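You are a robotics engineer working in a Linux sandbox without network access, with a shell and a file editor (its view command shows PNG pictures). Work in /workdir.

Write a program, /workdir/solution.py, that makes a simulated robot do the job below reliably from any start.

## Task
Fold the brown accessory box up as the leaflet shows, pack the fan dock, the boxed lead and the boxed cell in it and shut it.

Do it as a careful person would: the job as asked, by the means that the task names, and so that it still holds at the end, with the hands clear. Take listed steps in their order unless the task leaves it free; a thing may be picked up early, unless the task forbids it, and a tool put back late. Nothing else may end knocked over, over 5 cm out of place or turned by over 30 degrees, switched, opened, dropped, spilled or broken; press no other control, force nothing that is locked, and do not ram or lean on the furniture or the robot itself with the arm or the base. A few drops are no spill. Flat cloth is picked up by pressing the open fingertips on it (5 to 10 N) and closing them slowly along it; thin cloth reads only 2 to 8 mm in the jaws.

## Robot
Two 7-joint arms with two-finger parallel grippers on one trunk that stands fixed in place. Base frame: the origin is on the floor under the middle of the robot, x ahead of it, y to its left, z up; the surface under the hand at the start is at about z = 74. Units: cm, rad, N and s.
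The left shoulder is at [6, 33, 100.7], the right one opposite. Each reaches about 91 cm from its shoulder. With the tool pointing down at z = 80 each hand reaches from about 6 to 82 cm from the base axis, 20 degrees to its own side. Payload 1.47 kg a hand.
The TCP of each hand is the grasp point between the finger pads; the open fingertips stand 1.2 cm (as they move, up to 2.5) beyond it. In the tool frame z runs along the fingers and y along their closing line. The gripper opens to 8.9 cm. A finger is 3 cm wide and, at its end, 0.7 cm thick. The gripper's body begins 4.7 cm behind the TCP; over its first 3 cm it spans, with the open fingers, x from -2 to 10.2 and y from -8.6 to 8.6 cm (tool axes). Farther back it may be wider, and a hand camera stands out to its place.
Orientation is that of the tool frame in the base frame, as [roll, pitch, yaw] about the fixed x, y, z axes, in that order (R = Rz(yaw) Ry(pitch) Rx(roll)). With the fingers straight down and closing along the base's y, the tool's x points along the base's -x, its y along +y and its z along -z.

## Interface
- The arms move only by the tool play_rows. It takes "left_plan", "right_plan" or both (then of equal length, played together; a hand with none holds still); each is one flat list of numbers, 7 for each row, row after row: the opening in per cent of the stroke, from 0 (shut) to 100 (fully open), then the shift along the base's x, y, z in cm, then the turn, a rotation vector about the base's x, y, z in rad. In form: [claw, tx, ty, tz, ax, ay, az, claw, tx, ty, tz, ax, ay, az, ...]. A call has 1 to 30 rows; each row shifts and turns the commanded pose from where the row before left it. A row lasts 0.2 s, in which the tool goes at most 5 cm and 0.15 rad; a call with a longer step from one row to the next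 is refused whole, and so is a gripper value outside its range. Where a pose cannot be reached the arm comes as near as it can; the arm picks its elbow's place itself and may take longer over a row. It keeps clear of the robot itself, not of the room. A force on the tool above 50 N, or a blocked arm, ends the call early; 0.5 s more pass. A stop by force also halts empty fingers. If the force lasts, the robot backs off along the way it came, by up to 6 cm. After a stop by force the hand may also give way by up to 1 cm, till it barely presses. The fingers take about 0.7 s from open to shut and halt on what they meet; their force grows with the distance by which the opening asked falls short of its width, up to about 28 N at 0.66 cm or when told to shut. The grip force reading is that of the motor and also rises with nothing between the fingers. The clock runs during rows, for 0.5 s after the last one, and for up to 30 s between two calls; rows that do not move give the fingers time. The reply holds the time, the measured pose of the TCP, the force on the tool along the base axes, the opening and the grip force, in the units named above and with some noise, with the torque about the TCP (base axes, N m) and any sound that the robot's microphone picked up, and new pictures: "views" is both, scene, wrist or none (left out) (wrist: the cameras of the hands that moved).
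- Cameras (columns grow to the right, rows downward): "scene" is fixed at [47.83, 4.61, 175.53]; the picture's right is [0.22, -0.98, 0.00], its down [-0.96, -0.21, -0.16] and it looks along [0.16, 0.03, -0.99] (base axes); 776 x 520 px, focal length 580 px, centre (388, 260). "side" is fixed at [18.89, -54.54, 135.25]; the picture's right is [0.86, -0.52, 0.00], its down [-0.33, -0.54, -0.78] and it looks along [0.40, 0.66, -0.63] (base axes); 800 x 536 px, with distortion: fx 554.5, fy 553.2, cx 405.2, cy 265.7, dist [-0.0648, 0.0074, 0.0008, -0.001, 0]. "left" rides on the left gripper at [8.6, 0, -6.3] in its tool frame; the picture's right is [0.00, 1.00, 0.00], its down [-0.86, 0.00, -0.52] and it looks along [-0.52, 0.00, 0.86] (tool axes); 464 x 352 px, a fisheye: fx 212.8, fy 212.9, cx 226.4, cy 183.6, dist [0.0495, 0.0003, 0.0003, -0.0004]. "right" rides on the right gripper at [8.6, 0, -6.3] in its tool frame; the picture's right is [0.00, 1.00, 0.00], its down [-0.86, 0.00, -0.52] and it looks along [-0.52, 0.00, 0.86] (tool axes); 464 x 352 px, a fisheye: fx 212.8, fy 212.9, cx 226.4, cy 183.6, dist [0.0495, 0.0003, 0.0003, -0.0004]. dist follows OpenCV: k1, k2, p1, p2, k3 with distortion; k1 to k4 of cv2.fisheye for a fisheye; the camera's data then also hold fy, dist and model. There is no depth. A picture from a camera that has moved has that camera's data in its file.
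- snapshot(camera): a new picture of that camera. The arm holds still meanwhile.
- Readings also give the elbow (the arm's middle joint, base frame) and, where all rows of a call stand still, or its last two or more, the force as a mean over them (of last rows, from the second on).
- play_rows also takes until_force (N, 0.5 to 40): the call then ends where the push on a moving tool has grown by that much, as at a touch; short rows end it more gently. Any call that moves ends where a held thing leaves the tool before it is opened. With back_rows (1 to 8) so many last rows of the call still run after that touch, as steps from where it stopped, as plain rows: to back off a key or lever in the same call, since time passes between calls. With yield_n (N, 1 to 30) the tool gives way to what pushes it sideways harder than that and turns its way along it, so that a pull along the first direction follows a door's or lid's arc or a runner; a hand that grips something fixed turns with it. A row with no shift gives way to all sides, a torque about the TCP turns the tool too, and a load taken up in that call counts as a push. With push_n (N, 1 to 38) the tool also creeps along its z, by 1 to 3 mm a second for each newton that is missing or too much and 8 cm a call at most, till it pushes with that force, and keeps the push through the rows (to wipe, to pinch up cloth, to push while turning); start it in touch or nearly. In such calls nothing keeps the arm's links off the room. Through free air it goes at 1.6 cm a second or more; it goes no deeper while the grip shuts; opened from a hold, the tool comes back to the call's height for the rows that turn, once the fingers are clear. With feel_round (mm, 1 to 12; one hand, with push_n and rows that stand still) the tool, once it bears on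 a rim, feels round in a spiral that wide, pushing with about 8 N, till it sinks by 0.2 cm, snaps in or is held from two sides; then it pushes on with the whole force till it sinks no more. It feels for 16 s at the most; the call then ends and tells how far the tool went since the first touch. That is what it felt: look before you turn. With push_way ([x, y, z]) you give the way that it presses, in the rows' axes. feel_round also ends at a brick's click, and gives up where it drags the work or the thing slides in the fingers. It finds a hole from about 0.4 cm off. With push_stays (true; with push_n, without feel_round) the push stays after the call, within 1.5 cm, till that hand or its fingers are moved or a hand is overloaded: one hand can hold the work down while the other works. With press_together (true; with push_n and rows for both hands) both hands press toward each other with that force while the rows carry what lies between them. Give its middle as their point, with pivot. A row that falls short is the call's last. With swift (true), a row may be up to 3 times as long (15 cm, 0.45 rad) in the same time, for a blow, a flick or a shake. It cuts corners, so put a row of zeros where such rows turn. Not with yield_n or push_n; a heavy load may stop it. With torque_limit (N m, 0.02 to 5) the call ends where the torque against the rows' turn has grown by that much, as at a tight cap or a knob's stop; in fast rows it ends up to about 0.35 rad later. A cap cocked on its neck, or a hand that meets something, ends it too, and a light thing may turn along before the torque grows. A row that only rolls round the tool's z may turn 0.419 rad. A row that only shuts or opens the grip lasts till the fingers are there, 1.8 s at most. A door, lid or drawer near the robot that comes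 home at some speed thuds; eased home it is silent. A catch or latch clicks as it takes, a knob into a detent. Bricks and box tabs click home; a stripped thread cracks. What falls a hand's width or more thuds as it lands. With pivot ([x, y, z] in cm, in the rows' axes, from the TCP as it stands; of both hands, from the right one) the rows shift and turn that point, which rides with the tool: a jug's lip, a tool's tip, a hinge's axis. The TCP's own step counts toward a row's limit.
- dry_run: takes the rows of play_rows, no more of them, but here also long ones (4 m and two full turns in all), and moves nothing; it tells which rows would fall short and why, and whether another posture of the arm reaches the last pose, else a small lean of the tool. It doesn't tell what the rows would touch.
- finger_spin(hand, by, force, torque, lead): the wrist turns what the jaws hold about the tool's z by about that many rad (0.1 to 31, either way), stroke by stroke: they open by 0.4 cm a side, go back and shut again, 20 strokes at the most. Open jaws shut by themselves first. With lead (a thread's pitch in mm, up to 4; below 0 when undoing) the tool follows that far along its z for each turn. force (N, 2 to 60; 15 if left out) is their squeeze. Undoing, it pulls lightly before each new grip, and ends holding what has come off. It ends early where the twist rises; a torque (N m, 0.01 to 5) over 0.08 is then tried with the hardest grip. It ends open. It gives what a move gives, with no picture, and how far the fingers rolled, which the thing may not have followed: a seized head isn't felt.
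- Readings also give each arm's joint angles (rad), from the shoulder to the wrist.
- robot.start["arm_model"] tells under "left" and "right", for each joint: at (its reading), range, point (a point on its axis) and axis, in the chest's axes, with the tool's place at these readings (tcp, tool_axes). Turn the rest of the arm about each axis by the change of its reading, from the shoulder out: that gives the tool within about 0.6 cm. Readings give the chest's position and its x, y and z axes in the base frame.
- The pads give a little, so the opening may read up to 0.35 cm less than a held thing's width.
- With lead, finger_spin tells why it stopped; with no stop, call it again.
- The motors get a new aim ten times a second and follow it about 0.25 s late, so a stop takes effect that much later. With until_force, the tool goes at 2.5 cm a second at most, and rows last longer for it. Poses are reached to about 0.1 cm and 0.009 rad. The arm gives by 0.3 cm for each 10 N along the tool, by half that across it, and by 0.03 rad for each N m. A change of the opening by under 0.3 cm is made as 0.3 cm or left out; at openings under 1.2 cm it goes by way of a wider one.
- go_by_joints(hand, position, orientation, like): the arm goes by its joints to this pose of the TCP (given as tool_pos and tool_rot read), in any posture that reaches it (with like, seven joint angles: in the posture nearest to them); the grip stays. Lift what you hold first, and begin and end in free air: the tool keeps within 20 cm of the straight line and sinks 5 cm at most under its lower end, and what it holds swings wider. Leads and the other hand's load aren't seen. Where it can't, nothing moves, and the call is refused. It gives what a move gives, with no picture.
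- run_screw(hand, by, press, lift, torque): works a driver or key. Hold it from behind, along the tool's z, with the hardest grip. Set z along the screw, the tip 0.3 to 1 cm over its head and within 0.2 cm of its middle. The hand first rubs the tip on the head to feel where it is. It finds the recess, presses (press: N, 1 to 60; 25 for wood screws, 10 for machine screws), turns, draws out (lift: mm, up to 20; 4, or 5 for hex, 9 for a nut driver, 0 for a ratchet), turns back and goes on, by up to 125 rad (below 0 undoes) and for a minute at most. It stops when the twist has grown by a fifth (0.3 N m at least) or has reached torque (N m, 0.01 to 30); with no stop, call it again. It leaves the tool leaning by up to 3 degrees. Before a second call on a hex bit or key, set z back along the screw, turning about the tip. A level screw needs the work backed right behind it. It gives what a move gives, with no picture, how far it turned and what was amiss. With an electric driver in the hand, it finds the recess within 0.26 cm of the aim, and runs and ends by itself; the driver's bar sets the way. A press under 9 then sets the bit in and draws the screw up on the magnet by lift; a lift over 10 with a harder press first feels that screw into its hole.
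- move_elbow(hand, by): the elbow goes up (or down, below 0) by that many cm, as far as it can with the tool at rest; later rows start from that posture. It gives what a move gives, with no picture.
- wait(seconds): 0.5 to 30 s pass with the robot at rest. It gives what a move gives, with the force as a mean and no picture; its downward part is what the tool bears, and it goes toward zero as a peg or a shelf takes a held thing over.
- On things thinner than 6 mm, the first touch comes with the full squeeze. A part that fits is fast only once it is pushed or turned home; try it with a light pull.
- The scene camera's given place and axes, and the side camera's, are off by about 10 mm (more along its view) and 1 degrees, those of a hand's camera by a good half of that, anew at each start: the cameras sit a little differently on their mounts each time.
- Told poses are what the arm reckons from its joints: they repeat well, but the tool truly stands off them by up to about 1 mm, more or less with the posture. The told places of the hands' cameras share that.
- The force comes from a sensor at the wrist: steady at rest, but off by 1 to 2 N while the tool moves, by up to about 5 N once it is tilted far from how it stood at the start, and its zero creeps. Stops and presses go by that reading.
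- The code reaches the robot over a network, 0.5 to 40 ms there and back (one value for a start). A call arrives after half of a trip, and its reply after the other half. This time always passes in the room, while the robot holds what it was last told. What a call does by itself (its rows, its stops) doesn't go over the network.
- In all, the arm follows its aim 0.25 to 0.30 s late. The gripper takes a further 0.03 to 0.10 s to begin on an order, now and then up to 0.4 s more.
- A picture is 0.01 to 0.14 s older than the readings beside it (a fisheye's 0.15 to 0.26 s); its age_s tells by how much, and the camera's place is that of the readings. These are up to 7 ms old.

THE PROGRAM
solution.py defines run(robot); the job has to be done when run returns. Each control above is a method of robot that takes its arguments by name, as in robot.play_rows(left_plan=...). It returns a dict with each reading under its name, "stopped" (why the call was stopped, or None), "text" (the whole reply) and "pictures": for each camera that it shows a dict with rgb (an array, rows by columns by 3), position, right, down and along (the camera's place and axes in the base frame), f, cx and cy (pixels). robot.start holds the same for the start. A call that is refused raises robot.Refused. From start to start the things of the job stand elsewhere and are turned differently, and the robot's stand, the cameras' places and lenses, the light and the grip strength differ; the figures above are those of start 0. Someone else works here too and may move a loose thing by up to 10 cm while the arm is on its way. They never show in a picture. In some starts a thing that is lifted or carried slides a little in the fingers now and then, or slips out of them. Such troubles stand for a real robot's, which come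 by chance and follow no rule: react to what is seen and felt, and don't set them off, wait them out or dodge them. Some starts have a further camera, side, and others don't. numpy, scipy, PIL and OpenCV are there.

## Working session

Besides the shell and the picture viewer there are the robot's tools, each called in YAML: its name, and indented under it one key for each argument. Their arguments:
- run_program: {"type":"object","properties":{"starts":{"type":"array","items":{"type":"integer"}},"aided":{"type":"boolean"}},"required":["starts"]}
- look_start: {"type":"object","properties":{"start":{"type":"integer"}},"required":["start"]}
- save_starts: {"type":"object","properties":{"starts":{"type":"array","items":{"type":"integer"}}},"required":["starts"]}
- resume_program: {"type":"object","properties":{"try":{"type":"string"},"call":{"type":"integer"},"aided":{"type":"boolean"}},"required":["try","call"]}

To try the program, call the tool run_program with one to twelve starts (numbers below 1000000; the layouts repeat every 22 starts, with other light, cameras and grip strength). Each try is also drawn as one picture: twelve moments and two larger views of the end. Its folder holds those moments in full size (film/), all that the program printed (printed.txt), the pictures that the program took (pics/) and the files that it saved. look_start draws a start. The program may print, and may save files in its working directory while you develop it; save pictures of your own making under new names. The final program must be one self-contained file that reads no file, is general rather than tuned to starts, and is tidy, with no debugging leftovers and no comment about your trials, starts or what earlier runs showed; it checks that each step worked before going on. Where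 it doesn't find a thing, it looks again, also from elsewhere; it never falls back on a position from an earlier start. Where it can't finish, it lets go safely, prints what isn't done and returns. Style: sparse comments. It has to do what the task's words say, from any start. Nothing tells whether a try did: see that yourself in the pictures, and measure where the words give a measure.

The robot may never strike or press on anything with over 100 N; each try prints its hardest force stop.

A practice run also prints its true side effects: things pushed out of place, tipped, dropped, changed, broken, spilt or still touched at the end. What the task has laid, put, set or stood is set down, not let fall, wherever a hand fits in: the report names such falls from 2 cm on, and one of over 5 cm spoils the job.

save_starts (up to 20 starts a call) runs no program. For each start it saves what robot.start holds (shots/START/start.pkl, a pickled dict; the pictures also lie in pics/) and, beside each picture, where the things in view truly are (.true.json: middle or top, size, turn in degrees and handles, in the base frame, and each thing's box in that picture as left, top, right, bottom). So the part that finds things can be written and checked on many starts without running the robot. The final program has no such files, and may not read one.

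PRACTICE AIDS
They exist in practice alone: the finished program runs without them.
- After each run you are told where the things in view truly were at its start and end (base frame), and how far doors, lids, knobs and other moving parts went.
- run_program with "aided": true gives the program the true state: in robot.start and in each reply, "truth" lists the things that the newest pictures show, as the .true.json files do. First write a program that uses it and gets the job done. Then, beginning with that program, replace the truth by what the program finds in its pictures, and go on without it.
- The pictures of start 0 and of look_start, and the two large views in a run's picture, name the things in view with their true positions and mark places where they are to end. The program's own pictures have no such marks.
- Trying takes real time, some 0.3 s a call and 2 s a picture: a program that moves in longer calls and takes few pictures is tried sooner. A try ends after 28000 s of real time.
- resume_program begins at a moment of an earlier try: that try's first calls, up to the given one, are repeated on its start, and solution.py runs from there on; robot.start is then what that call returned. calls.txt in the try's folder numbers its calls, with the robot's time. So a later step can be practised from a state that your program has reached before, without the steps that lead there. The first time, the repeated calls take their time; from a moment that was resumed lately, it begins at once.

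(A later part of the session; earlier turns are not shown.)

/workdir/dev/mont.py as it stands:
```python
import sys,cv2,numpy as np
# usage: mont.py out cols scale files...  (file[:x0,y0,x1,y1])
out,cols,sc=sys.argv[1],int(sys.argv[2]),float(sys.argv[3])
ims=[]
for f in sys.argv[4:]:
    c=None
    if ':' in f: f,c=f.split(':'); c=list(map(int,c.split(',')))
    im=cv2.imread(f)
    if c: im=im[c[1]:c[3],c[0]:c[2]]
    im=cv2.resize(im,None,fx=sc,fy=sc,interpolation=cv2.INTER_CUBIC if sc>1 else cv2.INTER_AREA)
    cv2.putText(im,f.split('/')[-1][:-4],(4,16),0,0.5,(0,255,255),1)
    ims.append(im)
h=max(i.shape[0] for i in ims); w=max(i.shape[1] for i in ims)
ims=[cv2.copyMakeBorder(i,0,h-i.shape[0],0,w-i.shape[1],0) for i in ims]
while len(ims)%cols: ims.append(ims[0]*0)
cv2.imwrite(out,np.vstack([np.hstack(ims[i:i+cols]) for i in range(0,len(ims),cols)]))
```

resume_program:
  try: "049_start15"
  call: 495
  aided: true

```text
start 15: the program ran to its end; ended at 685 s after 46 calls; force stops 0; side effects: none; picture: runs/051_start15/film.png
truly, at the start (base frame, cm): brown accessory box middle [50.4, 3.4, 74.1], turned -179.0 degrees; fan dock middle [59.9, 38.9, 75.0], turned -147.0 degrees; brown accessory box inside top [50.4, 3.2, 74.3], turned -179.0 degrees; boxed lead middle [33.5, 31.4, 74.9], turned 109.0 degrees; boxed cell middle [57.9, -45.1, 75.0], turned -151.0 degrees; brown accessory box inner wall middle [50.2, 19.5, 74.1], turned to -0.0 degrees (shut 90.0, open 0.0); brown accessory box right lid wing middle [39.6, -17.8, 74.1], turned to 0.0 degrees (shut 90.0, open 0.0); brown accessory box wall top middle [50.3, 16.8, 74.1], turned to -0.0 degrees (shut 90.0, open 0.0); brown accessory box lid middle [50.6, -17.4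, 74.1], turned to 0.0 degrees (shut 90.0, open 0.0); brown accessory box right back ear middle [38.4, -7.3, 74.1], turned to 0.0 degrees (shut 90.0, open 0.0); brown accessory box back wall middle [50.5, -7.3, 74.1], turned to -0.0 degrees (shut 90.0, open 0.0); brown accessory box front wall middle [50.3, 14.0, 74.1], turned to -0.0 degrees (shut 90.0, open 0.0); brown accessory box right front ear middle [38.2, 14.0, 74.1], turned to -0.0 degrees (shut 90.0, open 0.0); brown accessory box lid flap middle [50.7, -27.0, 74.1], turned to 0.0 degrees (shut 90.0, open 0.0); brown accessory box left lid wing middle [61.7, -17.5, 74.1], turned to 0.0 degrees (shut 90.0, open 0.0); brown accessory box right side middle [38.3, 3.2, 74.1], turned to 0.0 degrees (shut 90.0, open 0.0)
truly, at the end (base frame, cm): brown accessory box middle [52.3, 4.0, 74.1], turned -179.0 degrees; fan dock middle [59.9, 38.9, 75.0], turned -147.0 degrees; brown accessory box inside top [52.3, 3.8, 74.3], turned -179.0 degrees; boxed lead middle [33.5, 31.4, 74.9], turned 109.0 degrees; boxed cell middle [57.9, -45.1, 75.0], turned -151.0 degrees; brown accessory box wall top middle [52.1, 11.8, 79.0], turned to 94.3 degrees (shut 90.0, open 0.0); brown accessory box lid middle [52.3, 3.2, 79.3], turned to 90.5 degrees (shut 90.0, open 0.0); brown accessory box front wall middle [52.1, 12.1, 76.6], turned to 89.4 degrees (shut 90.0, open 0.0); brown accessory box lid flap middle [52.1, 11.0, 77.6], turned to 88.8 degrees (shut 90.0, open 0.0); brown accessory box inner wall middle [52.1, 11.4, 76.6], turned to 84.8 degrees (shut 90.0, open 0.0); brown accessory box back wall middle [52.5, -4.3, 76.6], turned to 87.5 degrees (shut 90.0, open 0.0); brown accessory box right lid wing middle [43.5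, 3.4, 77.5], turned to 100.2 degrees (shut 90.0, open 0.0); brown accessory box left lid wing middle [61.3, 3.9, 77.5], turned to 95.9 degrees (shut 90.0, open 0.0); brown accessory box left back ear middle [59.4, -3.6, 76.6], turned to 91.8 degrees (shut 90.0, open 0.0); brown accessory box left side middle [62.0, 4.2, 76.6], turned to 89.7 degrees (shut 90.0, open 0.0); brown accessory box right side middle [42.7, 3.7, 76.6], turned to 89.8 degrees (shut 90.0, open 0.0)
truly, parts that move: brown accessory box inner wall turns from 90 (shut) to 0 (open) degrees: -0 at the start, -0 to 84.9 on the way, 84.8 at the end; brown accessory box right lid wing turns from 90 (shut) to 0 (open) degrees: 0 at the start, 0 to 100.2 on the way, 100.2 at the end; brown accessory box wall top turns from 90 (shut) to 0 (open) degrees: -0 at the start, -0 to 94.3 on the way, 94.3 at the end; brown accessory box lid turns from 90 (shut) to 0 (open) degrees: 0 at the start, 0 to 92 on the way, 90.5 at the end; brown accessory box right back ear turns from 90 (shut) to 0 (open) degrees: 0 at the start, 0 to 99.1 on the way, 99.1 at the end; brown accessory box back wall turns from 90 (shut) to 0 (open) degrees: -0 at the start, -0 to 90.7 on the way, 87.5 at the end; brown accessory box front wall turns from 90 (shut) to 0 (open) degrees: -0 at the start, -0 to 90.1 on the way, 89.4 at the end; brown accessory box right front ear turns from 90 (shut) to 0 (open) degrees: -0 at the start, -0 to -0 on the way, -0 at the end
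  [off #6] ([52.3, 3.7, 74.1], -179.0, 0) nS=90 fS=90 nBE=99 fBE=94 FW=89 WT=94 IW=85 BW=91 LID=58 FL=82 nW=100 fW=96
24 [2.3 0.6 2.5] [ 1.1  0.3 -0.5]  [over #9] ([52.3, 3.9, 74.1], -179.0, 0) nS=90 fS=90 nBE=99 fBE=94 FW=89 WT=94 IW=85 BW=91 LID=64 FL=82 nW=100 fW=96
19 [2.3 1.  2.7] [ 1.2  0.3 -0.5]  [over #12] ([52.3, 3.9, 74.1], -179.0, 0) nS=90 fS=90 nBE=99 fBE=94 FW=89 WT=94 IW=85 BW=91 LID=69 FL=82 nW=100 fW=96
7.2 [ 1.4 -0.1  4.8] [ 1.1  1.4 -0.1]  [guide #15] ([52.3, 3.9, 74.1], -179.0, 0) nS=90 fS=90 nBE=99 fBE=94 FW=89 WT=94 IW=85 BW=91 LID=68 FL=97 nW=100 fW=96
6.5 [1.2 0.  4.8] [ 0.9  1.6 -0.3]  [guide #18] ([52.3, 3.9, 74.1], -179.0, 0) nS=90 fS=90 nBE=99 fBE=94 FW=89 WT=94 IW=85 BW=91 LID=68 FL=109 nW=100 fW=96
13 [ 1.  -0.4  5.5] [ 1.   2.3 -0.3]  [over #21] ([52.3, 4.0, 74.1], -179.0, 0) nS=90 fS=90 fBE=94 FW=89 WT=94 IW=85 BW=91 LID=75 FL=114 nW=100 fW=96
  [off #24] ([52.3, 4.0, 74.1], -179.0, 0) nS=90 fS=90 fBE=92 FW=89 WT=94 IW=85 BW=90 LID=76 FL=97 nW=100 fW=96
8 [2.8 1.6 3.3]  [over #27] ([52.3, 4.0, 74.1], -179.0, 0) nS=90 fS=90 fBE=92 FW=89 WT=94 IW=85 BW=91 LID=80 FL=96 nW=100 fW=96
3 [2.5 1.3 3.3]  [over #30] ([52.3, 4.0, 74.1], -179.0, 0) nS=90 fS=90 fBE=92 FW=89 WT=94 IW=85 BW=91 LID=85 FL=94 nW=100 fW=96
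0 [2.4 1.9 2.2]  [over #33] ([52.3, 4.0, 74.1], -179.0, 0) nS=90 fS=90 FW=89 WT=94 IW=85 BW=90 LID=89 FL=91 nW=100 fW=96
-3 [2.1 2.  3.3]  [over #36] ([52.3, 4.0, 74.1], -179.0, 0) nS=90 fS=90 fFE=90 FW=89 WT=94 IW=85 BW=90 LID=92 FL=88 nW=100 fW=96
  [free #41] ([52.3, 4.0, 74.1], -179.0, 0) nS=90 fS=90 fFE=90 fBE=92 FW=89 WT=94 IW=85 BW=88 LID=90 FL=89 nW=100 fW=96
  [free #44] ([52.3, 4.0, 74.1], -179.0, 0) nS=90 fS=90 fBE=92 FW=89 WT=94 IW=85 BW=88 LID=90 FL=89 nW=100 fW=96
```

```bash
cd /workdir; python3 dev/mont.py tmp/a.png 2 1.2 $(ls runs/051_start15/pics/*.png | tail -3) runs/051_start15/film/11*.png
```

```text
(no output)
```

View /workdir/tmp/a.png

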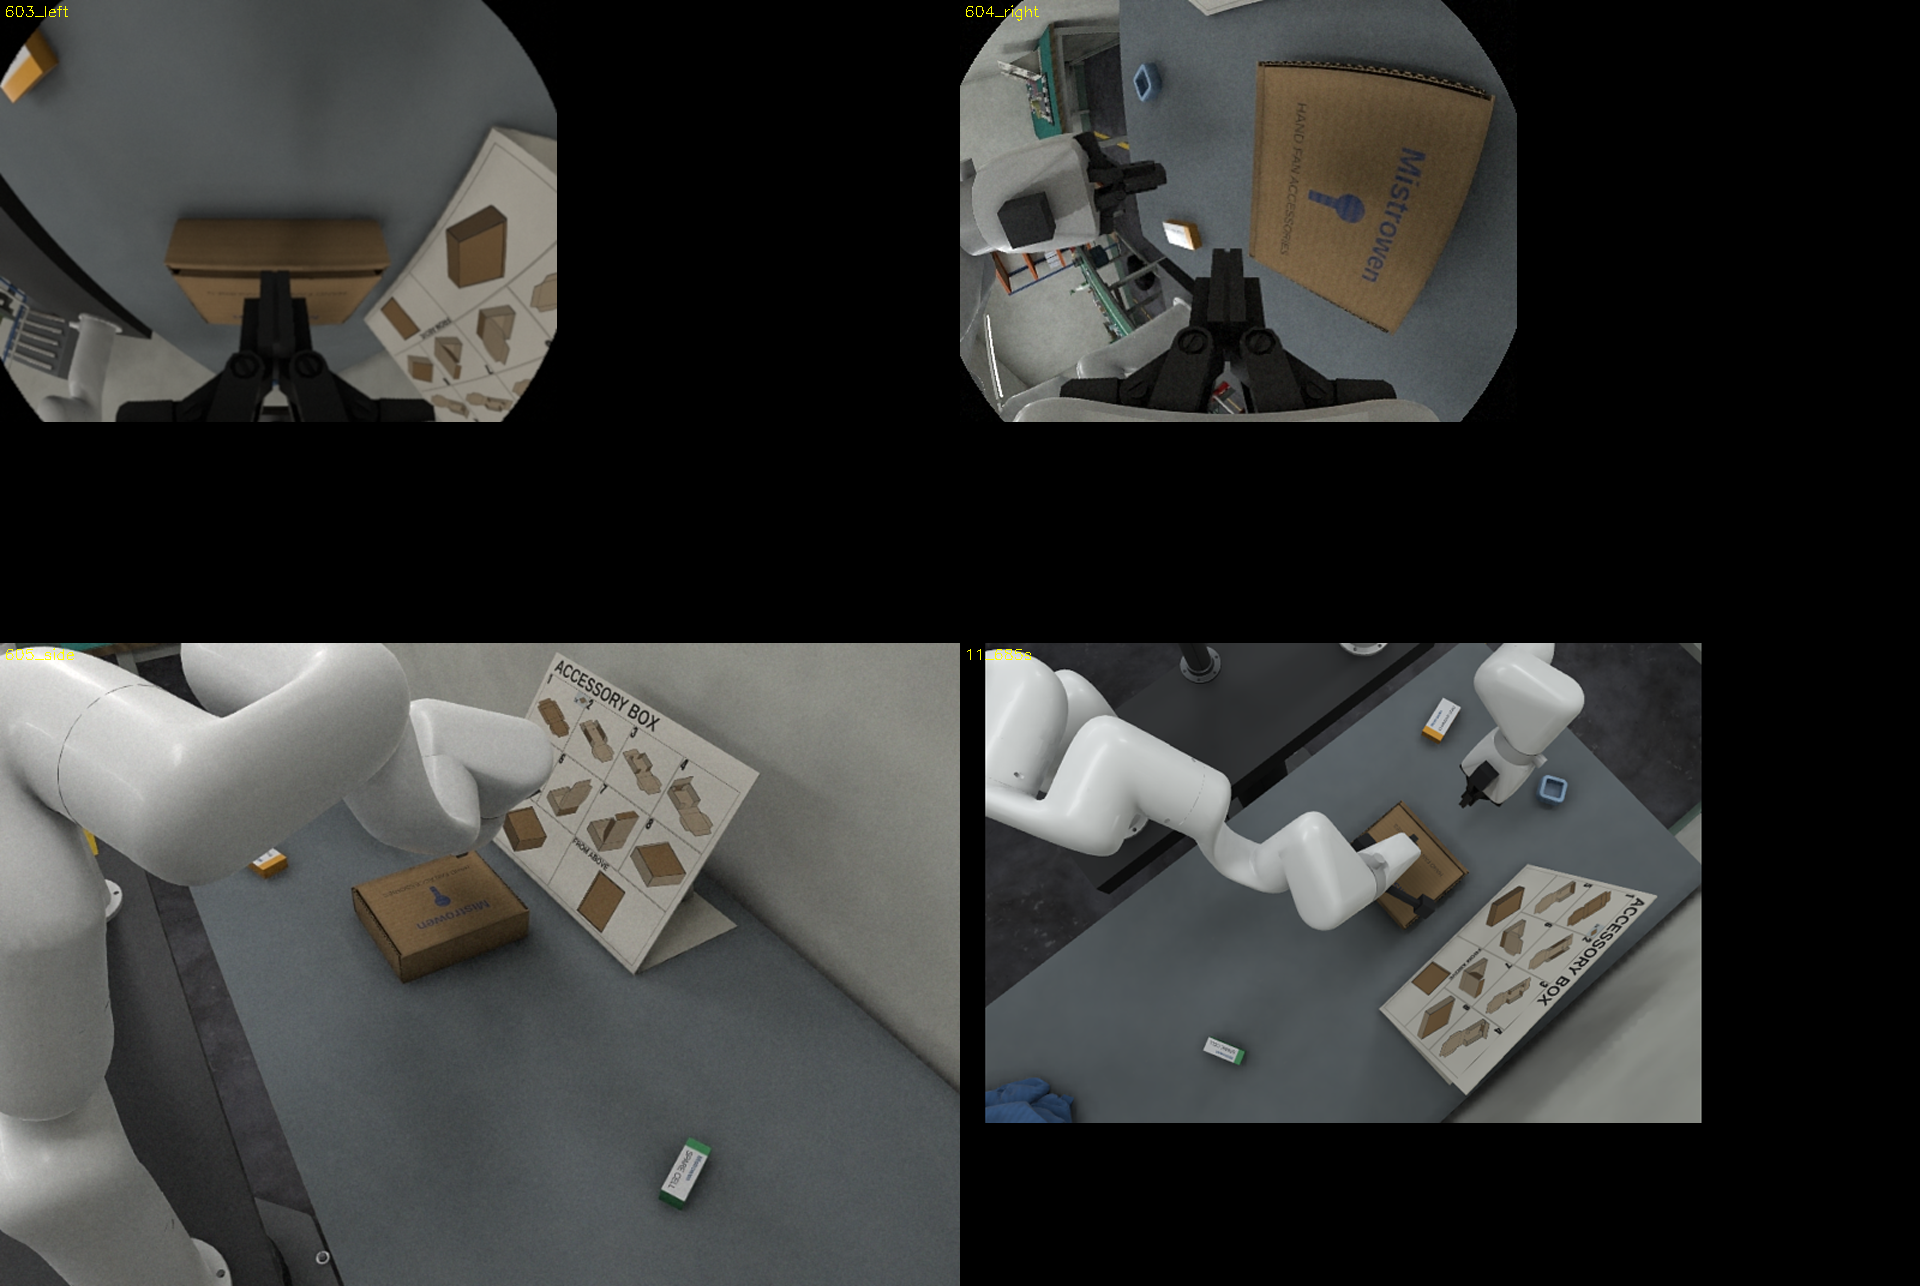

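```bash
cd /workdir && cat dev/ortho.py; ls shots/0 shots/0/pics; python3 - <<'EOF'
import json,glob,pickle,numpy as np
for s in range(22):
    T={}
    for f in glob.glob(f'shots/{s}/pics/*.true.json'):
        d=json.load(open(f))
        d=d if isinstance(d,list) else d.get('things',d)
        for t in d: T[t['name']]=t
    if s==0:
        print(T['fan dock']); print(T.keys())
    st=pickle.load(open(f'shots/{s}/start.pkl','rb'))
    b=T['brown accessory box']
    o='%2d box %5.1f %5.1f z%.1f psi %4.0f '%(s,*b['centre'],(b['yaw']+360)%360-180)
    for n in ('fan dock','boxed lead','boxed cell'):
        if n in T:
            t=T[n]; c=t['centre']; r=np.hypot(c[0]-6,abs(c[1])-33)
            o+='| %s %5.1f %5.1f yaw %4.0f t%s r%2.0f '%(n[-4:],c[0],c[1],t['yaw'],t.get('tilt'),r)
        else: o+='| none '
    print(o,list(st['pictures']).count('side'), np.round(st['chest position'],1))
EOF
```

```text
import pickle,cv2,numpy as np
def project(P,c):
    d=P-c['position']; x,y,z=d@c['right'],d@c['down'],d@c['along']
    fy=c.get('fy',c['f']); m=c.get('model')
    if m=='fisheye':
        r=np.hypot(x,y)+1e-9; t=np.arctan2(r,z); k=c['dist']; t2=t*t
        s=t*(1+t2*(k[0]+t2*(k[1]+t2*(k[2]+t2*k[3]))))/r; u,v=x*s,y*s
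    else:
        u,v=x/z,y/z
        if m:
            k=c['dist']; r2=u*u+v*v; s=1+r2*(k[0]+r2*(k[1]+r2*k[4]))
            u,v=u*s+2*k[2]*u*v+k[3]*(r2+2*u*u),v*s+k[2]*(r2+2*v*v)+2*k[3]*u*v
    return np.stack([c['f']*u+c['cx'],fy*v+c['cy']],-1)
if __name__=='__main__':
    ims=[]; S=3
    xs=115-np.arange(95*S)/S; ys=62-np.arange(125*S)/S
    X,Y=np.meshgrid(xs,ys,indexing='ij'); P=np.stack([X,Y,X*0+74],-1)
    for i in range(22):
        s=pickle.load(open(f'shots/{i}/start.pkl','rb')); c=s['pictures']['scene']
        uv=project(P,c).astype(np.float32)
        im=cv2.remap(c['rgb'][:,:,::-1].copy(),uv[...,0],uv[...,1],cv2.INTER_LINEAR)
        for x in (40,60,80): im[int((115-x)*S),::4]=(0,255,255)
        for y in (-40,-20,0,20,40): im[::4,int((62-y)*S)]=(0,255,255)
        cv2.putText(im,str(i),(5,25),0,0.9,(0,0,255),2); ims.append(im)
    ims+=[ims[0]*0]*3
    cv2.imwrite('tmp/a.png',np.vstack([np.hstack(ims[r*5:r*5+5]) for r in range(5)]))
shots/0:
pics
start.pkl

shots/0/pics:
000_left.json
000_left.png
000_left.true.json
000_right.json
000_right.png
000_right.true.json
000_scene.json
000_scene.png
000_scene.true.json
000_side.json
000_side.png
000_side.true.json
{'name': 'fan dock', 'centre': [53.6, 26.0, 75.0], 'size': [5.4, 5.4, 2.0], 'yaw': 75.0, 'tilt': 0, 'foot_top_z': [74.0, 76.0], 'box': [221, 176, 252, 206]}
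dict_keys(['brown accessory box', 'fan dock', 'brown accessory box inside', 'boxed lead', 'boxed cell', 'brown accessory box right back ear', 'brown accessory box right lid wing', 'brown accessory box back wall', 'brown accessory box lid', 'brown accessory box right side', 'brown accessory box lid flap', 'brown accessory box left lid wing', 'brown accessory box left back ear', 'brown accessory box right front ear', 'brown accessory box left side', 'brown accessory box front wall'])
 0 box  61.3   2.9 z74.1 psi  -20 | dock  53.6  26.0 yaw   75 t0 r48 | lead  52.9  37.5 yaw   53 t0 r47 | cell  82.5  -5.2 yaw  -88 t0 r81  1 [ -0.    0.  100.7]
 1 box  60.5  -5.6 z74.1 psi   22 | dock  46.0  15.4 yaw -124 t0 r44 | lead  61.3  26.1 yaw   45 t0 r56 | cell  53.5 -57.9 yaw  -13 t0 r54  1 [ -0.   -0.  100.7]
 2 box  57.3  18.5 z74.1 psi   -3 | dock  77.6  35.4 yaw   60 t0 r72 | lead  45.1  39.1 yaw -141 t0 r40 | cell  48.6 -23.4 yaw   56 t0 r44  1 [  0.    0.  100.7]
 3 box  51.0   7.8 z74.1 psi   32 | dock  39.2  32.8 yaw  -18 t0 r33 | lead  67.4  31.2 yaw   84 t0 r61 | cell  59.9 -30.1 yaw  -54 t0 r54  1 [ -0.    0.  100.7]
 4 box  59.5   2.6 z74.1 psi   15 | dock  51.1  37.3 yaw   60 t0 r45 | lead  68.2  32.4 yaw  -85 t0 r62 | cell  60.2 -41.0 yaw   83 t0 r55  1 [ -0.    0.  100.7]
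 5 box  59.8  -8.0 z74.1 psi   28 | dock  72.7  14.6 yaw   23 t0 r69 | lead  61.1  20.4 yaw  114 t0 r57 | cell  51.5 -32.1 yaw -154 t0 r46  1 [ -0.   -0.  100.7]
 6 box  52.9   2.4 z74.1 psi    3 | dock  61.7  37.5 yaw  128 t0 r56 | lead  44.6  30.1 yaw  170 t0 r39 | cell  63.6 -37.1 yaw  110 t0 r58  1 [  0.    0.  100.7]
 7 box  65.7   1.2 z74.1 psi  -30 | dock  76.1  38.4 yaw  -56 t0 r70 | lead  65.8  33.1 yaw -129 t0 r60 | cell  51.1 -45.5 yaw  -28 t0 r47  1 [  0.    0.  100.7]
 8 box  62.6  -5.9 z74.1 psi  -22 | dock  73.3  19.4 yaw -164 t0 r69 | lead  60.6  25.2 yaw  132 t0 r55 | cell  57.6 -43.3 yaw  158 t0 r53  1 [  0.   -0.  100.7]
 9 box  57.1  -2.6 z74.1 psi   24 | dock  77.0  12.2 yaw  -94 t0 r74 | lead  68.4  21.2 yaw   92 t0 r64 | cell  82.4 -46.3 yaw  103 t0 r78  1 [ -0.   -0.  100.7]
10 box  53.2  15.7 z74.1 psi  -23 | dock  49.6  37.2 yaw  -28 t0 r44 | lead  49.6  47.5 yaw   10 t0 r46 | cell  54.0 -35.4 yaw   10 t0 r48  1 [ -0.    0.  100.7]
11 box  51.3  11.1 z74.1 psi    9 | dock  61.6  39.8 yaw  -37 t0 r56 | lead  41.6  34.7 yaw   26 t0 r36 | cell  73.6 -28.8 yaw  151 t0 r68  1 [ -0.   -0.  100.7]
12 box  62.7   8.6 z74.1 psi    9 | dock  74.4  31.8 yaw   18 t0 r68 | lead  57.5  45.1 yaw  125 t0 r53 | cell  74.3 -31.0 yaw   99 t0 r68  1 [ -0.    0.  100.7]
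13 box  52.4   8.8 z74.1 psi    1 | dock  73.7  24.1 yaw  -61 t0 r68 | lead  55.5  40.8 yaw  156 t0 r50 | cell  46.1 -42.6 yaw -155 t0 r41  1 [  0.    0.  100.7]
14 box  59.5  16.0 z74.1 psi    3 | dock  46.0  44.8 yaw  109 t0 r42 | lead  56.3  41.9 yaw  -46 t0 r51 | cell  44.4 -25.9 yaw   85 t0 r39  1 [ -0.   -0.  100.7]
15 box  50.4   3.4 z74.1 psi    1 | dock  59.9  38.9 yaw -147 t0 r54 | lead  33.5  31.4 yaw  109 t0 r28 | cell  57.9 -45.1 yaw -151 t0 r53  1 [ -0.   -0.  100.7]
16 box  61.2  18.3 z74.1 psi  -34 | dock  65.5  48.2 yaw   16 t0 r61 | lead  83.9  41.8 yaw    7 t0 r78 | cell  78.4 -25.8 yaw   -6 t0 r73  1 [ -0.   -0.  100.7]
17 box  56.8  -7.0 z74.1 psi   -4 | dock  63.1  23.7 yaw   93 t0 r58 | lead  49.3  20.2 yaw -150 t0 r45 | cell  66.6 -43.3 yaw  151 t0 r61  1 [ -0.   -0.  100.7]
18 box  58.1  -4.8 z74.1 psi -136 | dock  75.1  29.9 yaw  -30 t0 r69 | lead  57.5  36.4 yaw   76 t0 r52 | cell  63.3 -35.2 yaw  -67 t0 r57  1 [  0.    0.  100.7]
19 box  46.9   7.2 z74.1 psi   19 | dock  61.2  30.1 yaw  -90 t0 r55 | lead  75.3  40.8 yaw -102 t0 r70 | cell  62.5 -48.2 yaw -175 t0 r59  1 [  0.   -0.  100.7]
20 box  67.4   7.9 z74.1 psi  -37 | dock  71.7  33.6 yaw -106 t0 r66 | lead  54.5  26.5 yaw -167 t0 r49 | cell  70.8 -36.9 yaw -158 t0 r65  1 [ -0.    0.  100.7]
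21 box  56.7   4.8 z74.1 psi   15 | dock  74.8  25.1 yaw   23 t0 r69 | lead  45.9  28.7 yaw   27 t0 r40 | cell  57.7 -34.4 yaw  177 t0 r52  1 [ -0.   -0.  100.7]
```

```bash
cd /workdir && python3 dev/ortho.py
```

```text
(no output)
```

View /workdir/tmp/a.png

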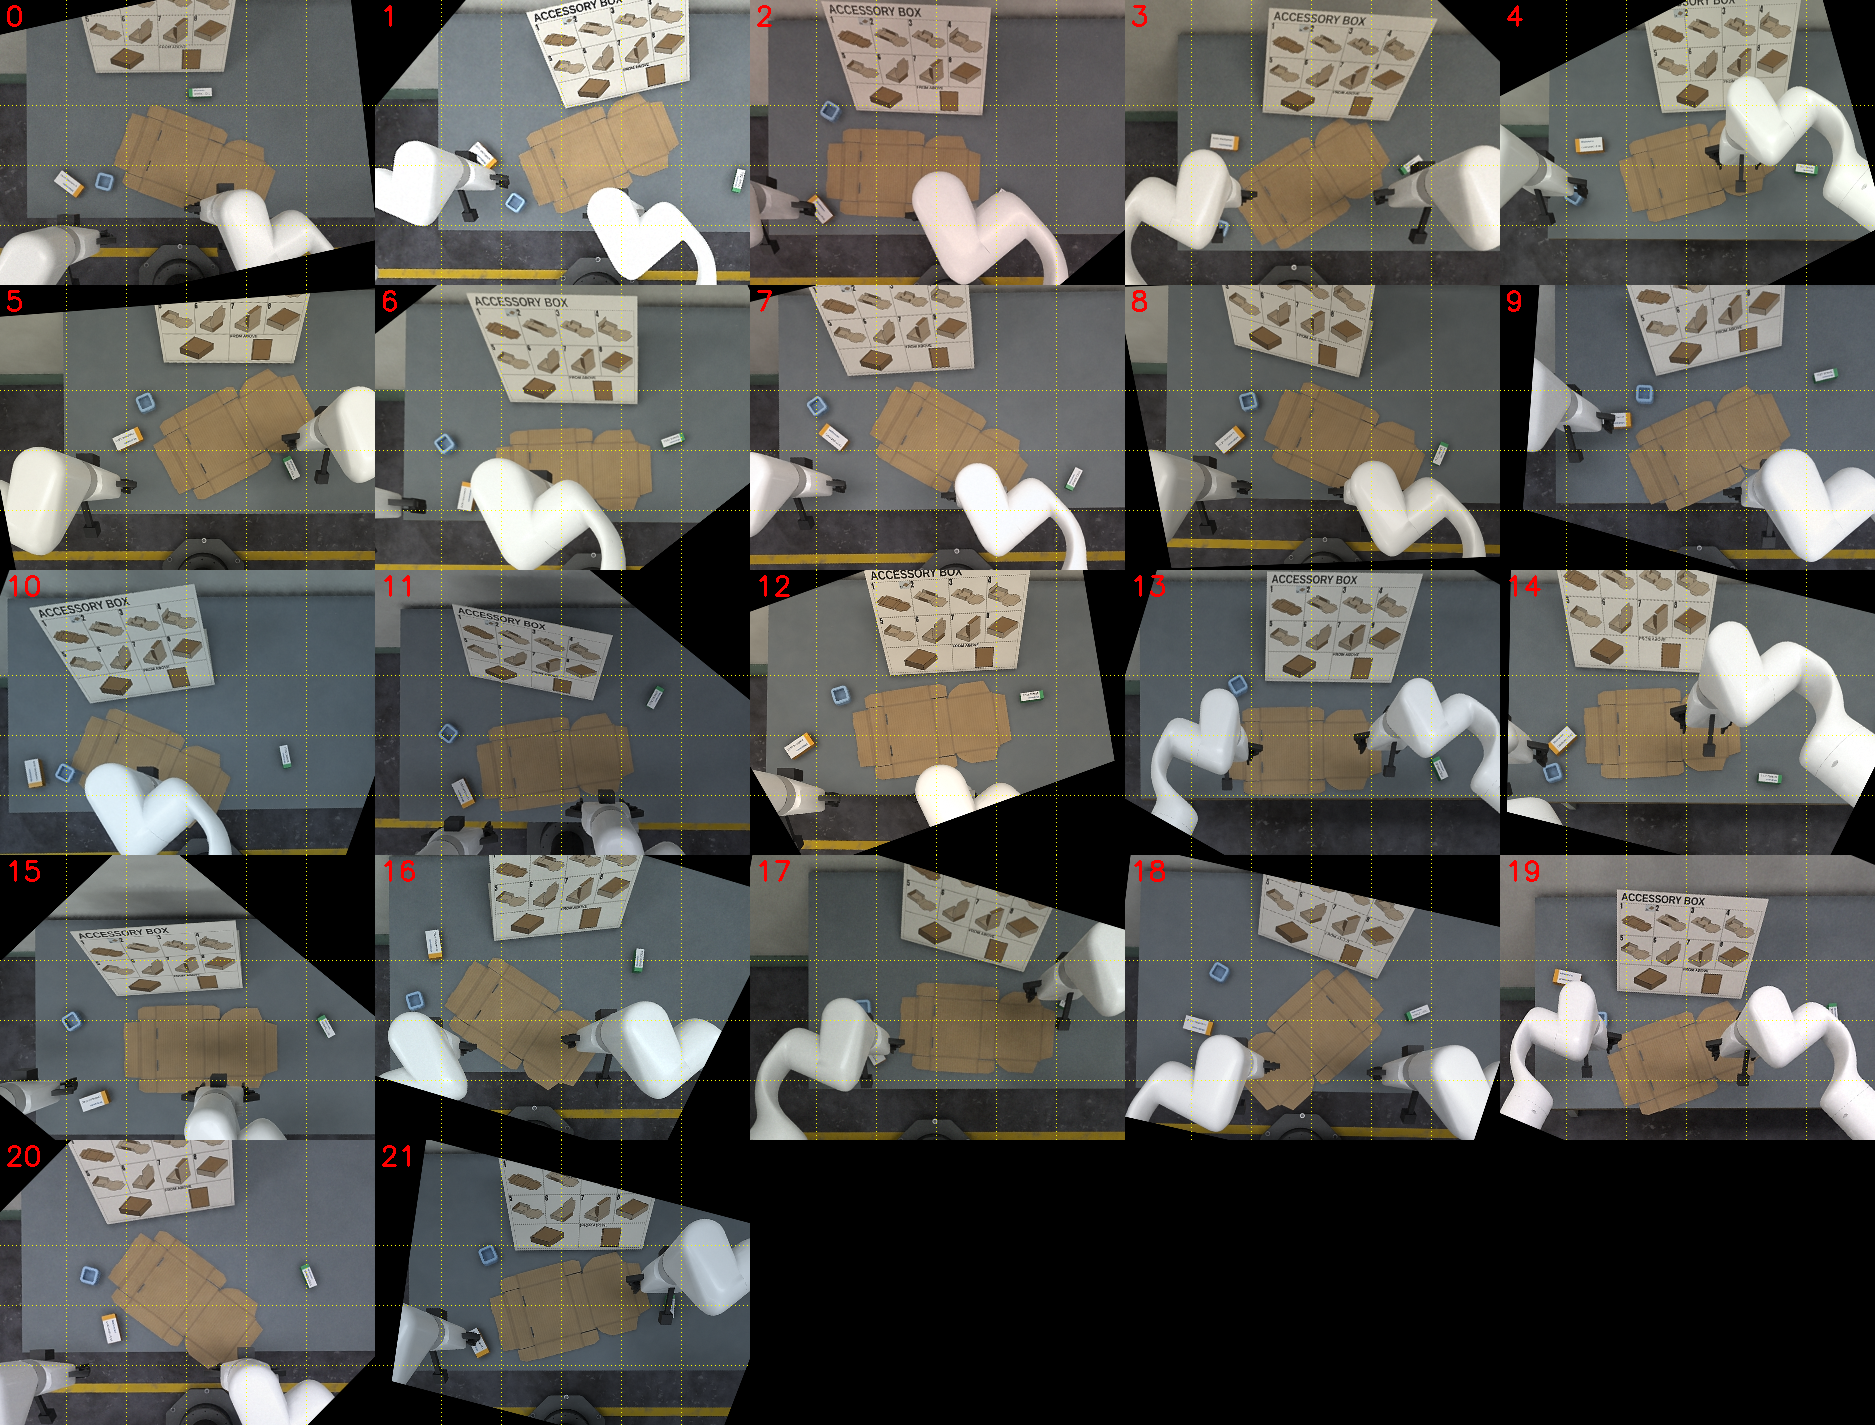

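```bash
cd /workdir && for r in 032 035 036 037; do echo "#### $r"; cat runs/${r}_start15/solution.py | sed -n '/^def run/,$p'; cat runs/${r}_start15/printed.txt | cut -c1-170 | tail -22; done; sed -n '/def prise/,/def raise_side/p' runs/035_start15/solution.py; sed -n '/def prise/,/def raise_side/p' runs/032_start15/solution.py | diff - <(sed -n '/def prise/,/def raise_side/p' runs/035_start15/solution.py)
```

```text
#### 032
def run(robot):
    j=begin(robot); arms=j.arms; box=j.box
    R=attitude(box.x); L=5.3
    crease=box.at(0,FRONT_Y+WALL)
    def at(d,z): return Pose(crease+box.y*(d+FINGER)+Z*z,R)
    arms.move('left',at(L+1.2,0.5))
    for a in np.arange(20,161,10):
        r=L-np.interp(a,[20,60,90],[0.8,0.8,1.5])
        below=np.interp(a,[20,60,90],[1.0,1.2,0.0])
        arms.move('left',at(r*cos(a)+0.15*sin(a),0.15+r*sin(a)-0.15*cos(a)-below),step=0.4)
        log(a,arms.force('left'),end=''); note('s',['right'])
    arms.shift('left',4*Z)
    arms.shift('left',4*Z+4*box.y)
    note('free')
20 [-5.1 18.2  8.1]  [s #5] ([51.3, 3.9, 74.1], -179.0, 0) nS=79 fS=80 nFE=80 fFE=81 nBE=80 fBE=79 WT=10 IW=19
30 [1.1 4.6 1.6]  [s #7] ([51.3, 3.9, 74.1], -179.0, 0) nS=79 fS=80 nFE=80 fFE=81 nBE=80 fBE=79 WT=21 IW=32
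40 [1.  4.2 1.4]  [s #9] ([51.3, 3.9, 74.1], -179.0, 0) nS=79 fS=80 nFE=80 fFE=81 nBE=80 fBE=79 FW=2 WT=23 IW=34
50 [0.9 3.8 1.2]  [s #11] ([51.3, 3.9, 74.1], -179.0, 0) nS=79 fS=80 nFE=80 fFE=81 nBE=80 fBE=79 FW=5 WT=25 IW=36
60 [1.2 3.8 1.3]  [s #13] ([51.3, 3.9, 74.1], -179.0, 0) nS=79 fS=80 nFE=80 fFE=81 nBE=80 fBE=79 FW=7 WT=27 IW=39
70 [1.  3.5 0.6]  [s #15] ([51.3, 3.9, 74.1], -179.0, 0) nS=79 fS=80 nFE=80 fFE=81 nBE=80 fBE=79 FW=10 WT=30 IW=42
80 [0.9 4.5 0.5]  [s #17] ([51.3, 3.9, 74.1], -179.0, 0) nS=79 fS=80 nFE=80 fFE=81 nBE=80 fBE=79 FW=14 WT=34 IW=43
90 [0.4 5.6 0.8]  [s #19] ([51.3, 3.9, 74.1], -179.0, 0) nS=79 fS=80 nFE=80 fFE=81 nBE=80 fBE=79 FW=16 WT=41 IW=43
100 [1.2 4.9 0.5]  [s #21] ([51.3, 3.9, 74.1], -179.0, 0) nS=79 fS=80 nFE=80 fFE=81 nBE=80 fBE=79 FW=16 WT=52 IW=44
110 [1.5 4.8 0.5]  [s #23] ([51.3, 3.9, 74.1], -179.0, 0) nS=79 fS=80 nFE=80 fFE=81 nBE=80 fBE=79 FW=17 WT=63 IW=44
120 [0.5 4.1 0.9]  [s #25] ([51.3, 3.9, 74.1], -179.0, 0) nS=79 fS=80 nFE=80 fFE=81 nBE=80 fBE=79 FW=17 WT=75 IW=44
130 [0.2 4.8 1.4]  [s #27] ([51.3, 3.9, 74.1], -179.0, 0) nS=79 fS=80 nFE=83 fFE=83 nBE=80 fBE=79 FW=12 WT=90 IW=41
140 [0.  4.3 1.8]  [s #29] ([51.3, 3.9, 74.1], -179.0, 0) nS=79 fS=80 nFE=86 fFE=86 nBE=80 fBE=79 FW=9 WT=101 IW=40
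150 [0.2 3.2 1.9]  [s #31] ([51.3, 3.9, 74.1], -179.0, 0) nS=79 fS=80 nFE=90 fFE=90 nBE=80 fBE=79 FW=6 WT=113 IW=40
160 [-0.1  3.3  3. ]  [s #33] ([51.3, 3.9, 74.1], -179.0, 0) nS=79 fS=80 nFE=94 fFE=94 nBE=80 fBE=79 FW=3 WT=122 IW=40
  [free #37] ([51.3, 3.9, 74.1], -179.0, 0) nS=79 fS=80 nFE=81 fFE=82 nBE=80 fBE=79 FW=4 WT=61 IW=23
#### 035
def run(robot):
    j=begin(robot)
    box=j.box
    hand=j.front
    j.arms.move(hand,Pose(box.at(0,FRONT_Y+WALL+2.5,8),attitude(box.x)))
    crease,ok=j.prise(hand, box.at(0,FRONT_Y), box.y, WALL+0.3, box.x, 60, preload=1.3)
    note('released')
    j.sweep(hand, box.at(0,FRONT_Y), box.y, WALL + 0.3, box.x, 88, preload=0.9)
    note("front up")
    j.tuck()
   push 4.7 5.71 [-3.8 15.   7.2]
   push 4.41 5.67 [-4.5 17.8  8.2]
prise floor 0.07 felt 0.47 [-4.5 17.8  8.2]
 top [-0.7  6.5  4.3] [ 0.12 11.88  3.91]
  [prised #13] ([51.3, 4.0, 74.1], -179.0, 0) nS=79 fS=80 nFE=91 fFE=88 nBE=80 fBE=79 FW=57 WT=80 IW=21
  [released #16] ([51.3, 4.0, 74.1], -179.0, 0) nS=78 fS=80 nFE=81 fFE=82 nBE=80 fBE=79 FW=26 WT=62 IW=22
 swept [-1.4  3.8 -1.5]  [swept #20] ([51.4, 4.0, 74.1], -179.0, 0) nS=78 fS=79 nFE=107 fFE=105 nBE=80 fBE=79 FW=92 WT=49 IW=22
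  [front up #23] ([51.4, 4.0, 74.1], -179.0, 0) nS=78 fS=80 nFE=81 fFE=82 nBE=80 fBE=79 FW=44 WT=49 IW=22
  [backed #28] ([51.4, 4.0, 74.1], -179.0, 0) nS=77 fS=78 nFE=88 fFE=87 nBE=80 fBE=79 FW=79 WT=49 IW=22
3.9 6.2 6.12 [-1.9  9.6  8.2]  [roll #30] ([51.4, 4.0, 74.1], -179.0, 0) nS=78 fS=78 nFE=84 fFE=84 nBE=80 fBE=79 FW=68 WT=62 IW=27
4.1 5.0 5.8 [-0.6  5.2  7.2]  [roll #32] ([51.4, 4.0, 74.1], -179.0, 0) nS=80 fS=80 nFE=92 fFE=92 nBE=80 fBE=79 FW=74 WT=55 IW=42
3.86 3.7 5.11 [-1.3  8.1  6.8]  [roll #34] ([51.4, 4.0, 74.1], -179.0, 0) nS=90 fS=90 nFE=88 fFE=88 nBE=80 fBE=79 FW=69 WT=74 IW=41
3.2 2.6 4.79 [-0.7  1.9  6.6]  [roll #36] ([51.4, 4.0, 74.1], -179.0, 0) nS=91 fS=91 nFE=92 fFE=92 nBE=80 fBE=79 FW=76 WT=54 IW=69
2.55 2.0 4.46 [ 1.7 -0.2  3.5]  [roll #38] ([51.4, 4.0, 74.1], -179.0, 0) nS=91 fS=91 nFE=89 fFE=89 nBE=80 fBE=79 FW=81 WT=36 IW=95
1.74 1.6 4.28 [ 1.9 -5.   5.2]  [roll #40] ([51.4, 4.0, 74.1], -179.0, 0) nS=91 fS=91 nFE=89 fFE=89 nBE=80 fBE=79 FW=82 WT=32 IW=101
1.2 1.5 4.0 [  4.  -10.   -0.4]  [roll #42] ([51.4, 4.0, 74.1], -179.0, 0) nS=91 fS=91 nFE=89 fFE=89 nBE=80 fBE=79 FW=84 WT=25 IW=111
squeeze 3.89 [  3.9 -10.9  -0.3]
  [squeezed #45] ([51.4, 4.1, 74.1], -179.0, 0) nS=91 fS=91 nFE=89 fFE=89 nBE=80 fBE=79 FW=85 WT=24 IW=114
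  [opened #48] ([51.4, 4.1, 74.1], -179.0, 0) nS=91 fS=91 nFE=89 fFE=89 nBE=80 fBE=79 FW=86 WT=24 IW=115
#### 036
def run(robot):
    j=begin(robot)
    box=j.box; arms=j.arms
    hand=j.front
    def backing(s, z, width,lean=48):
        return j.roll_pose(s + width * cos(lean), z + width * sin(lean), lean, width)
    arms.move(hand, backing(-8, 6, 8.8), backing(-5.5, 2.6, 8.8))
    arms.move(hand, backing(-2.6, 2.6, 8.8), backing(-1.4,3.5,8.8), backing(0.05, 3.8, 8.8), step=0.5)
    log(arms.force(hand),end='');note("backed", ["right"])
    for s,z,zo in [(3.7,8.7,3.8),(3.7,6.8,3.8),(4.1,5.2,3.7),(4.1,4.3,3.5),(3.8,3.45,3.2),(3.3,2.7,2.7),(2.6,2.1,2.1),(1.8,1.7,1.7),(1.2,1.5,1.5)]:
        arms.move(hand, jaws(j,s,z,zo,0.05), step=0.4, swing=0.07)
        log(s, z, arms.width(hand), arms.force(hand), end="")
        note("roll", ["right"])
    arms.move(hand, j.roll_pose(0.55, 1.5, 0, 0.4), step=0.2)
    log("squeeze", arms.width(hand), arms.force(hand)); note("squeezed")
    arms.grip(hand, 3.0)
    note("opened")
[ 1.5  4.9 -0.6]  [backed #5] ([51.4, 4.0, 74.1], -179.0, 0) nS=77 fS=78 nFE=98 fFE=96 nBE=80 fBE=79 FW=86 WT=49 IW=21
3.7 8.7 6.16 [0.9 3.7 1.5]  [roll #7] ([51.4, 4.0, 74.1], -179.0, 0) nS=79 fS=80 nFE=100 fFE=98 nBE=80 fBE=79 FW=90 WT=47 IW=21
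3.7 6.8 4.68 [ 2.6  3.  -0.4]  [roll #9] ([51.4, 4.0, 74.1], -179.0, 0) nS=79 fS=80 nFE=99 fFE=98 nBE=80 fBE=79 FW=89 WT=48 IW=22
4.1 5.2 4.36 [-0.5  3.6  4.1]  [roll #11] ([51.4, 4.0, 74.1], -179.0, 0) nS=83 fS=83 nFE=104 fFE=102 nBE=80 fBE=79 FW=92 WT=54 IW=33
4.1 4.3 4.46 [0.8 1.7 6. ]  [roll #13] ([51.4, 4.0, 74.1], -179.0, 0) nS=86 fS=86 nFE=102 fFE=101 nBE=80 fBE=79 FW=91 WT=60 IW=38
NOTE play_rows ['stopped in row 2 (left hand): the held thing left the tool; the commanded pose is now the measured one']
3.8 3.45 3.74 [2.3 2.9 4. ]  [roll #16] ([51.4, 4.0, 74.1], -179.0, 0) nS=88 fS=88 nFE=94 fFE=94 nBE=80 fBE=79 FW=91 WT=78 IW=38
NOTE play_rows ['stopped in row 2 (left hand): the held thing left the tool; the commanded pose is now the measured one']
3.3 2.7 3.38 [2.  3.7 3.9]  [roll #19] ([51.4, 4.0, 74.1], -179.0, 0) nS=90 fS=90 nFE=93 fFE=93 nBE=80 fBE=79 FW=91 WT=92 IW=38
2.6 2.1 2.52 [-0.8  5.4  9.4]  [roll #21] ([51.4, 4.0, 74.1], -179.0, 0) nS=90 fS=90 nFE=92 fFE=92 nBE=80 fBE=79 FW=91 WT=97 IW=47
1.8 1.7 2.05 [-3.4  5.1 12.4]  [roll #23] ([51.4, 4.0, 74.1], -179.0, 0) nS=90 fS=90 nFE=91 fFE=91 nBE=80 fBE=79 FW=90 WT=98 IW=58
1.2 1.5 2.05 [-4.   2.4 15. ]  [roll #25] ([51.4, 4.0, 74.1], -179.0, 0) nS=90 fS=90 nFE=90 fFE=90 nBE=80 fBE=79 FW=90 WT=98 IW=59
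squeeze 2.02 [-3.  -1.2 14.4]
  [squeezed #28] ([51.4, 4.0, 74.1], -179.0, 0) nS=90 fS=90 nFE=90 fFE=90 nBE=80 fBE=79 FW=90 WT=97 IW=60
  [opened #31] ([51.4, 4.0, 74.1], -179.0, 0) nS=90 fS=90 nFE=90 fFE=90 nBE=80 fBE=79 FW=88 WT=96 IW=47
#### 037
def run(robot):
    j=begin(robot)
    box=j.box; arms=j.arms
    hand=j.front
    arms.move(hand, j.roll_pose(3.0, 1.2, 0, 3.0), step=0.4)
    arms.move(hand, j.roll_pose(2.3, 1.1, 0, 2.3), step=0.4)
    for s,z in [(2.0,1.15),(1.7,1.35),(1.4,1.55),(1.1,1.75),(0.8,1.9)]:
        arms.move(hand, j.roll_pose(s, z, 0, s), step=0.2)
        log(s, z, arms.width(hand), arms.force(hand), end="")
        note("roll", ["right"])
    arms.move(hand, j.roll_pose(0.55, 1.9, 0, 0.4), step=0.2)
    log("squeeze", arms.width(hand), arms.force(hand)); note("squeezed")
    for z in (1.5,1.1,0.7):
        arms.move(hand, j.roll_pose(0.55, z, 0, 0.4), step=0.2)
        log(z, arms.width(hand), arms.force(hand), end="")
        note("down", ["right"])
    arms.grip(hand, 3.0)
    note("opened")
2.0 1.15 2.45 [ 0.5 -7.   2.5]  [roll #6] ([51.4, 4.0, 74.1], -179.0, 0) nS=89 fS=89 nFE=90 fFE=90 nBE=80 fBE=79 FW=89 WT=90 IW=72
1.7 1.35 2.16 [ 1.5 -6.2 -0.3]  [roll #8] ([51.4, 4.1, 74.1], -179.0, 0) nS=89 fS=89 nFE=90 fFE=90 nBE=80 fBE=79 FW=89 WT=82 IW=84
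1.4 1.55 1.69 [ 3.2 -6.6 -3.9]  [roll #10] ([51.4, 4.1, 74.1], -179.0, 0) nS=88 fS=88 nFE=90 fFE=90 nBE=80 fBE=79 FW=89 WT=74 IW=98
NOTE play_rows ['heard: click, click', 'stopped in row 2 (left hand): the held thing left the tool; the commanded pose is now the measured one']
1.1 1.75 1.15 [-0.3  3.6 -2.4]  [roll #13] ([51.4, 4.2, 74.1], -179.0, 0) nS=89 fS=89 nFE=90 fFE=90 nBE=80 fBE=79 FW=90 WT=82 IW=97
0.8 1.9 0.97 [-0.6  4.5 -0.4]  [roll #15] ([51.4, 4.2, 74.1], -179.0, 0) nS=89 fS=89 nFE=90 fFE=90 nBE=80 fBE=79 FW=90 WT=83 IW=98
squeeze 0.97 [-0.4  4.2 -0.2]
  [squeezed #18] ([51.4, 4.2, 74.1], -179.0, 0) nS=89 fS=89 nFE=90 fFE=90 nBE=80 fBE=79 FW=90 WT=83 IW=98
1.5 0.97 [-4.4  6.   5.4]  [down #20] ([51.4, 4.2, 74.1], -179.0, 0) nS=89 fS=89 nFE=90 fFE=90 nBE=80 fBE=79 FW=90 WT=83 IW=98
1.1 0.97 [-8.6  7.2 13.9]  [down #22] ([51.4, 4.2, 74.1], -179.0, 0) nS=89 fS=89 nFE=90 fFE=90 nBE=80 fBE=79 FW=90 WT=83 IW=98
0.7 0.97 [-9.6  8.1 18.8]  [down #24] ([51.4, 4.2, 74.1], -179.0, 0) nS=89 fS=89 nFE=90 fFE=90 nBE=80 fBE=79 FW=90 WT=83 IW=98
  [opened #27] ([51.4, 4.2, 74.1], -179.0, 0) nS=89 fS=89 nFE=90 fFE=90 nBE=80 fBE=79 FW=89 WT=83 IW=96
    def prise(self, hand, crease, out, length, camera, angle, preload=1.15):
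        """Lifts a flat panel by the friction of a fingertip on its edge; returns where its crease was felt."""
        arms, R = self.arms, attitude(camera)

        def at(d, z):
            return Pose(crease + out * (d + FINGER) + Z * z, R)

        self.travel(hand, at(length + 1.0, 0.6))
        arms.move(hand, at(length + 1.0, 0.6))
        arms.move(hand, at(length + 1.0, -0.5), step=0.12, until_force=4)
        floor = arms.pose(hand).tip[2] - crease[2]
        arms.move(hand, at(length + 0.9, floor - 0.2))
        d = length - 0.5
        for _ in range(5):
            arms.move(hand, at(d, floor - 0.2), step=0.35)
            felt = (arms.pose(hand).tip - crease) @ out - FINGER
            log("   push", round(d, 2), round(felt, 2), arms.force(hand))
            if felt - d > preload - 0.15:
                break
            d = felt - preload
        log("prise floor %.2f felt %.2f" % (floor, felt - length), arms.force(hand))
        crease = crease + out * (felt - length)
        path = []
        for a in np.arange(0.0, angle + 0.1, 12.5 / length):
            r = length - preload * (1 - 0.35 * sin(a))
            path.append(at(r * cos(a), floor + r * sin(a) + np.interp(a * length, [0, 30], [-0.15, 0.2]) * cos(a)))
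        arms.move(hand, *path)
        log(" top", arms.force(hand), self.box.local(arms.pose(hand).tip))
        loaded = np.linalg.norm(arms.force(hand)) > 2.5
        note("prised")
        arms.move(hand, at((length + 0.6) * cos(angle), (length + 0.6) * sin(angle)),
                  at(length + 1.2, (length + 0.6) * sin(angle)), step=1.2)
        return crease, loaded

    def sweep(self, hand, crease, out, length, camera, angle, dwell=0, preload=0.35):
        """Takes a raised panel on with the face of an upright finger and bends it over to the angle."""
        arms, R = self.arms, attitude(camera)

        def at(d, z):
            return Pose(crease + out * (d + FINGER) + Z * z, R)

        arms.move(hand, at(length + 1.5, 0.15))
        path = []
        for a in np.arange(0.0, angle, 5.0).tolist() + [angle]:
            r = length - np.interp(a, [20, 60, 90], [preload, 0.35, 0.9])
            z = max(0.15, length * sin(a) - np.interp(a, [0, 60], [0.9 - preload, 0.9])) if a < 90 else r * sin(a)
            path.append(at(r * cos(a) + CARD / 2 * sin(a), z + CARD * max(0, -cos(a))))
        arms.move(hand, *path, step=0.45)
        if dwell:
            arms.robot.wait(seconds=dwell)
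        log(" swept", arms.force(hand), end="")
        note("swept")
        if angle > 90:
            back = [at((length + 0.8) * cos(a), (length + 0.8) * sin(a)) for a in np.arange(min(angle, 140), 89, -12.0)]
        else:
            back = [at(length, path[-1].tip[2] - crease[2])]
        arms.move(hand, *back, at(length + 1.5, length + 2), step=1.5)

    def raise_side(self, sign, dwell=0):
35c35
<     def sweep(self, hand, crease, out, length, camera, angle, dwell=0):
---
>     def sweep(self, hand, crease, out, length, camera, angle, dwell=0, preload=0.35):
42c42
<         arms.move(hand, at(length + 1.2, 0.5))
---
>         arms.move(hand, at(length + 1.5, 0.15))
44,48c44,48
<         for a in np.arange(20.0, angle + 0.1, 5.0).tolist() + [angle]:
<             r = length - np.interp(a, [20, 60, 90], [0.8, 0.5, 0.9])
<             below = np.interp(a, [20, 60, 90], [1.0, 0.8, 0.0])
<             path.append(at(r * cos(a) + CARD / 2 * sin(a), CARD / 2 + r * sin(a) - CARD / 2 * cos(a) - below))
<         arms.move(hand, *path, step=0.6)
---
>         for a in np.arange(0.0, angle, 5.0).tolist() + [angle]:
>             r = length - np.interp(a, [20, 60, 90], [preload, 0.35, 0.9])
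>             z = max(0.15, length * sin(a) - np.interp(a, [0, 60], [0.9 - preload, 0.9])) if a < 90 else r * sin(a)
>             path.append(at(r * cos(a) + CARD / 2 * sin(a), z + CARD * max(0, -cos(a))))
>         arms.move(hand, *path, step=0.45)
51c51
<         log(" swept", arms.force(hand))
---
>         log(" swept", arms.force(hand), end="")
53,54c53,57
<         back = [at((length + 0.8) * cos(a), (length + 0.8) * sin(a)) for a in np.arange(angle, 89, -12.0)]
<         arms.move(hand, *back, at(1.5, length + 2), step=1.5)
---
>         if angle > 90:
>             back = [at((length + 0.8) * cos(a), (length + 0.8) * sin(a)) for a in np.arange(min(angle, 140), 89, -12.0)]
>         else:
>             back = [at(length, path[-1].tip[2] - crease[2])]
>         arms.move(hand, *back, at(length + 1.5, length + 2), step=1.5)
```

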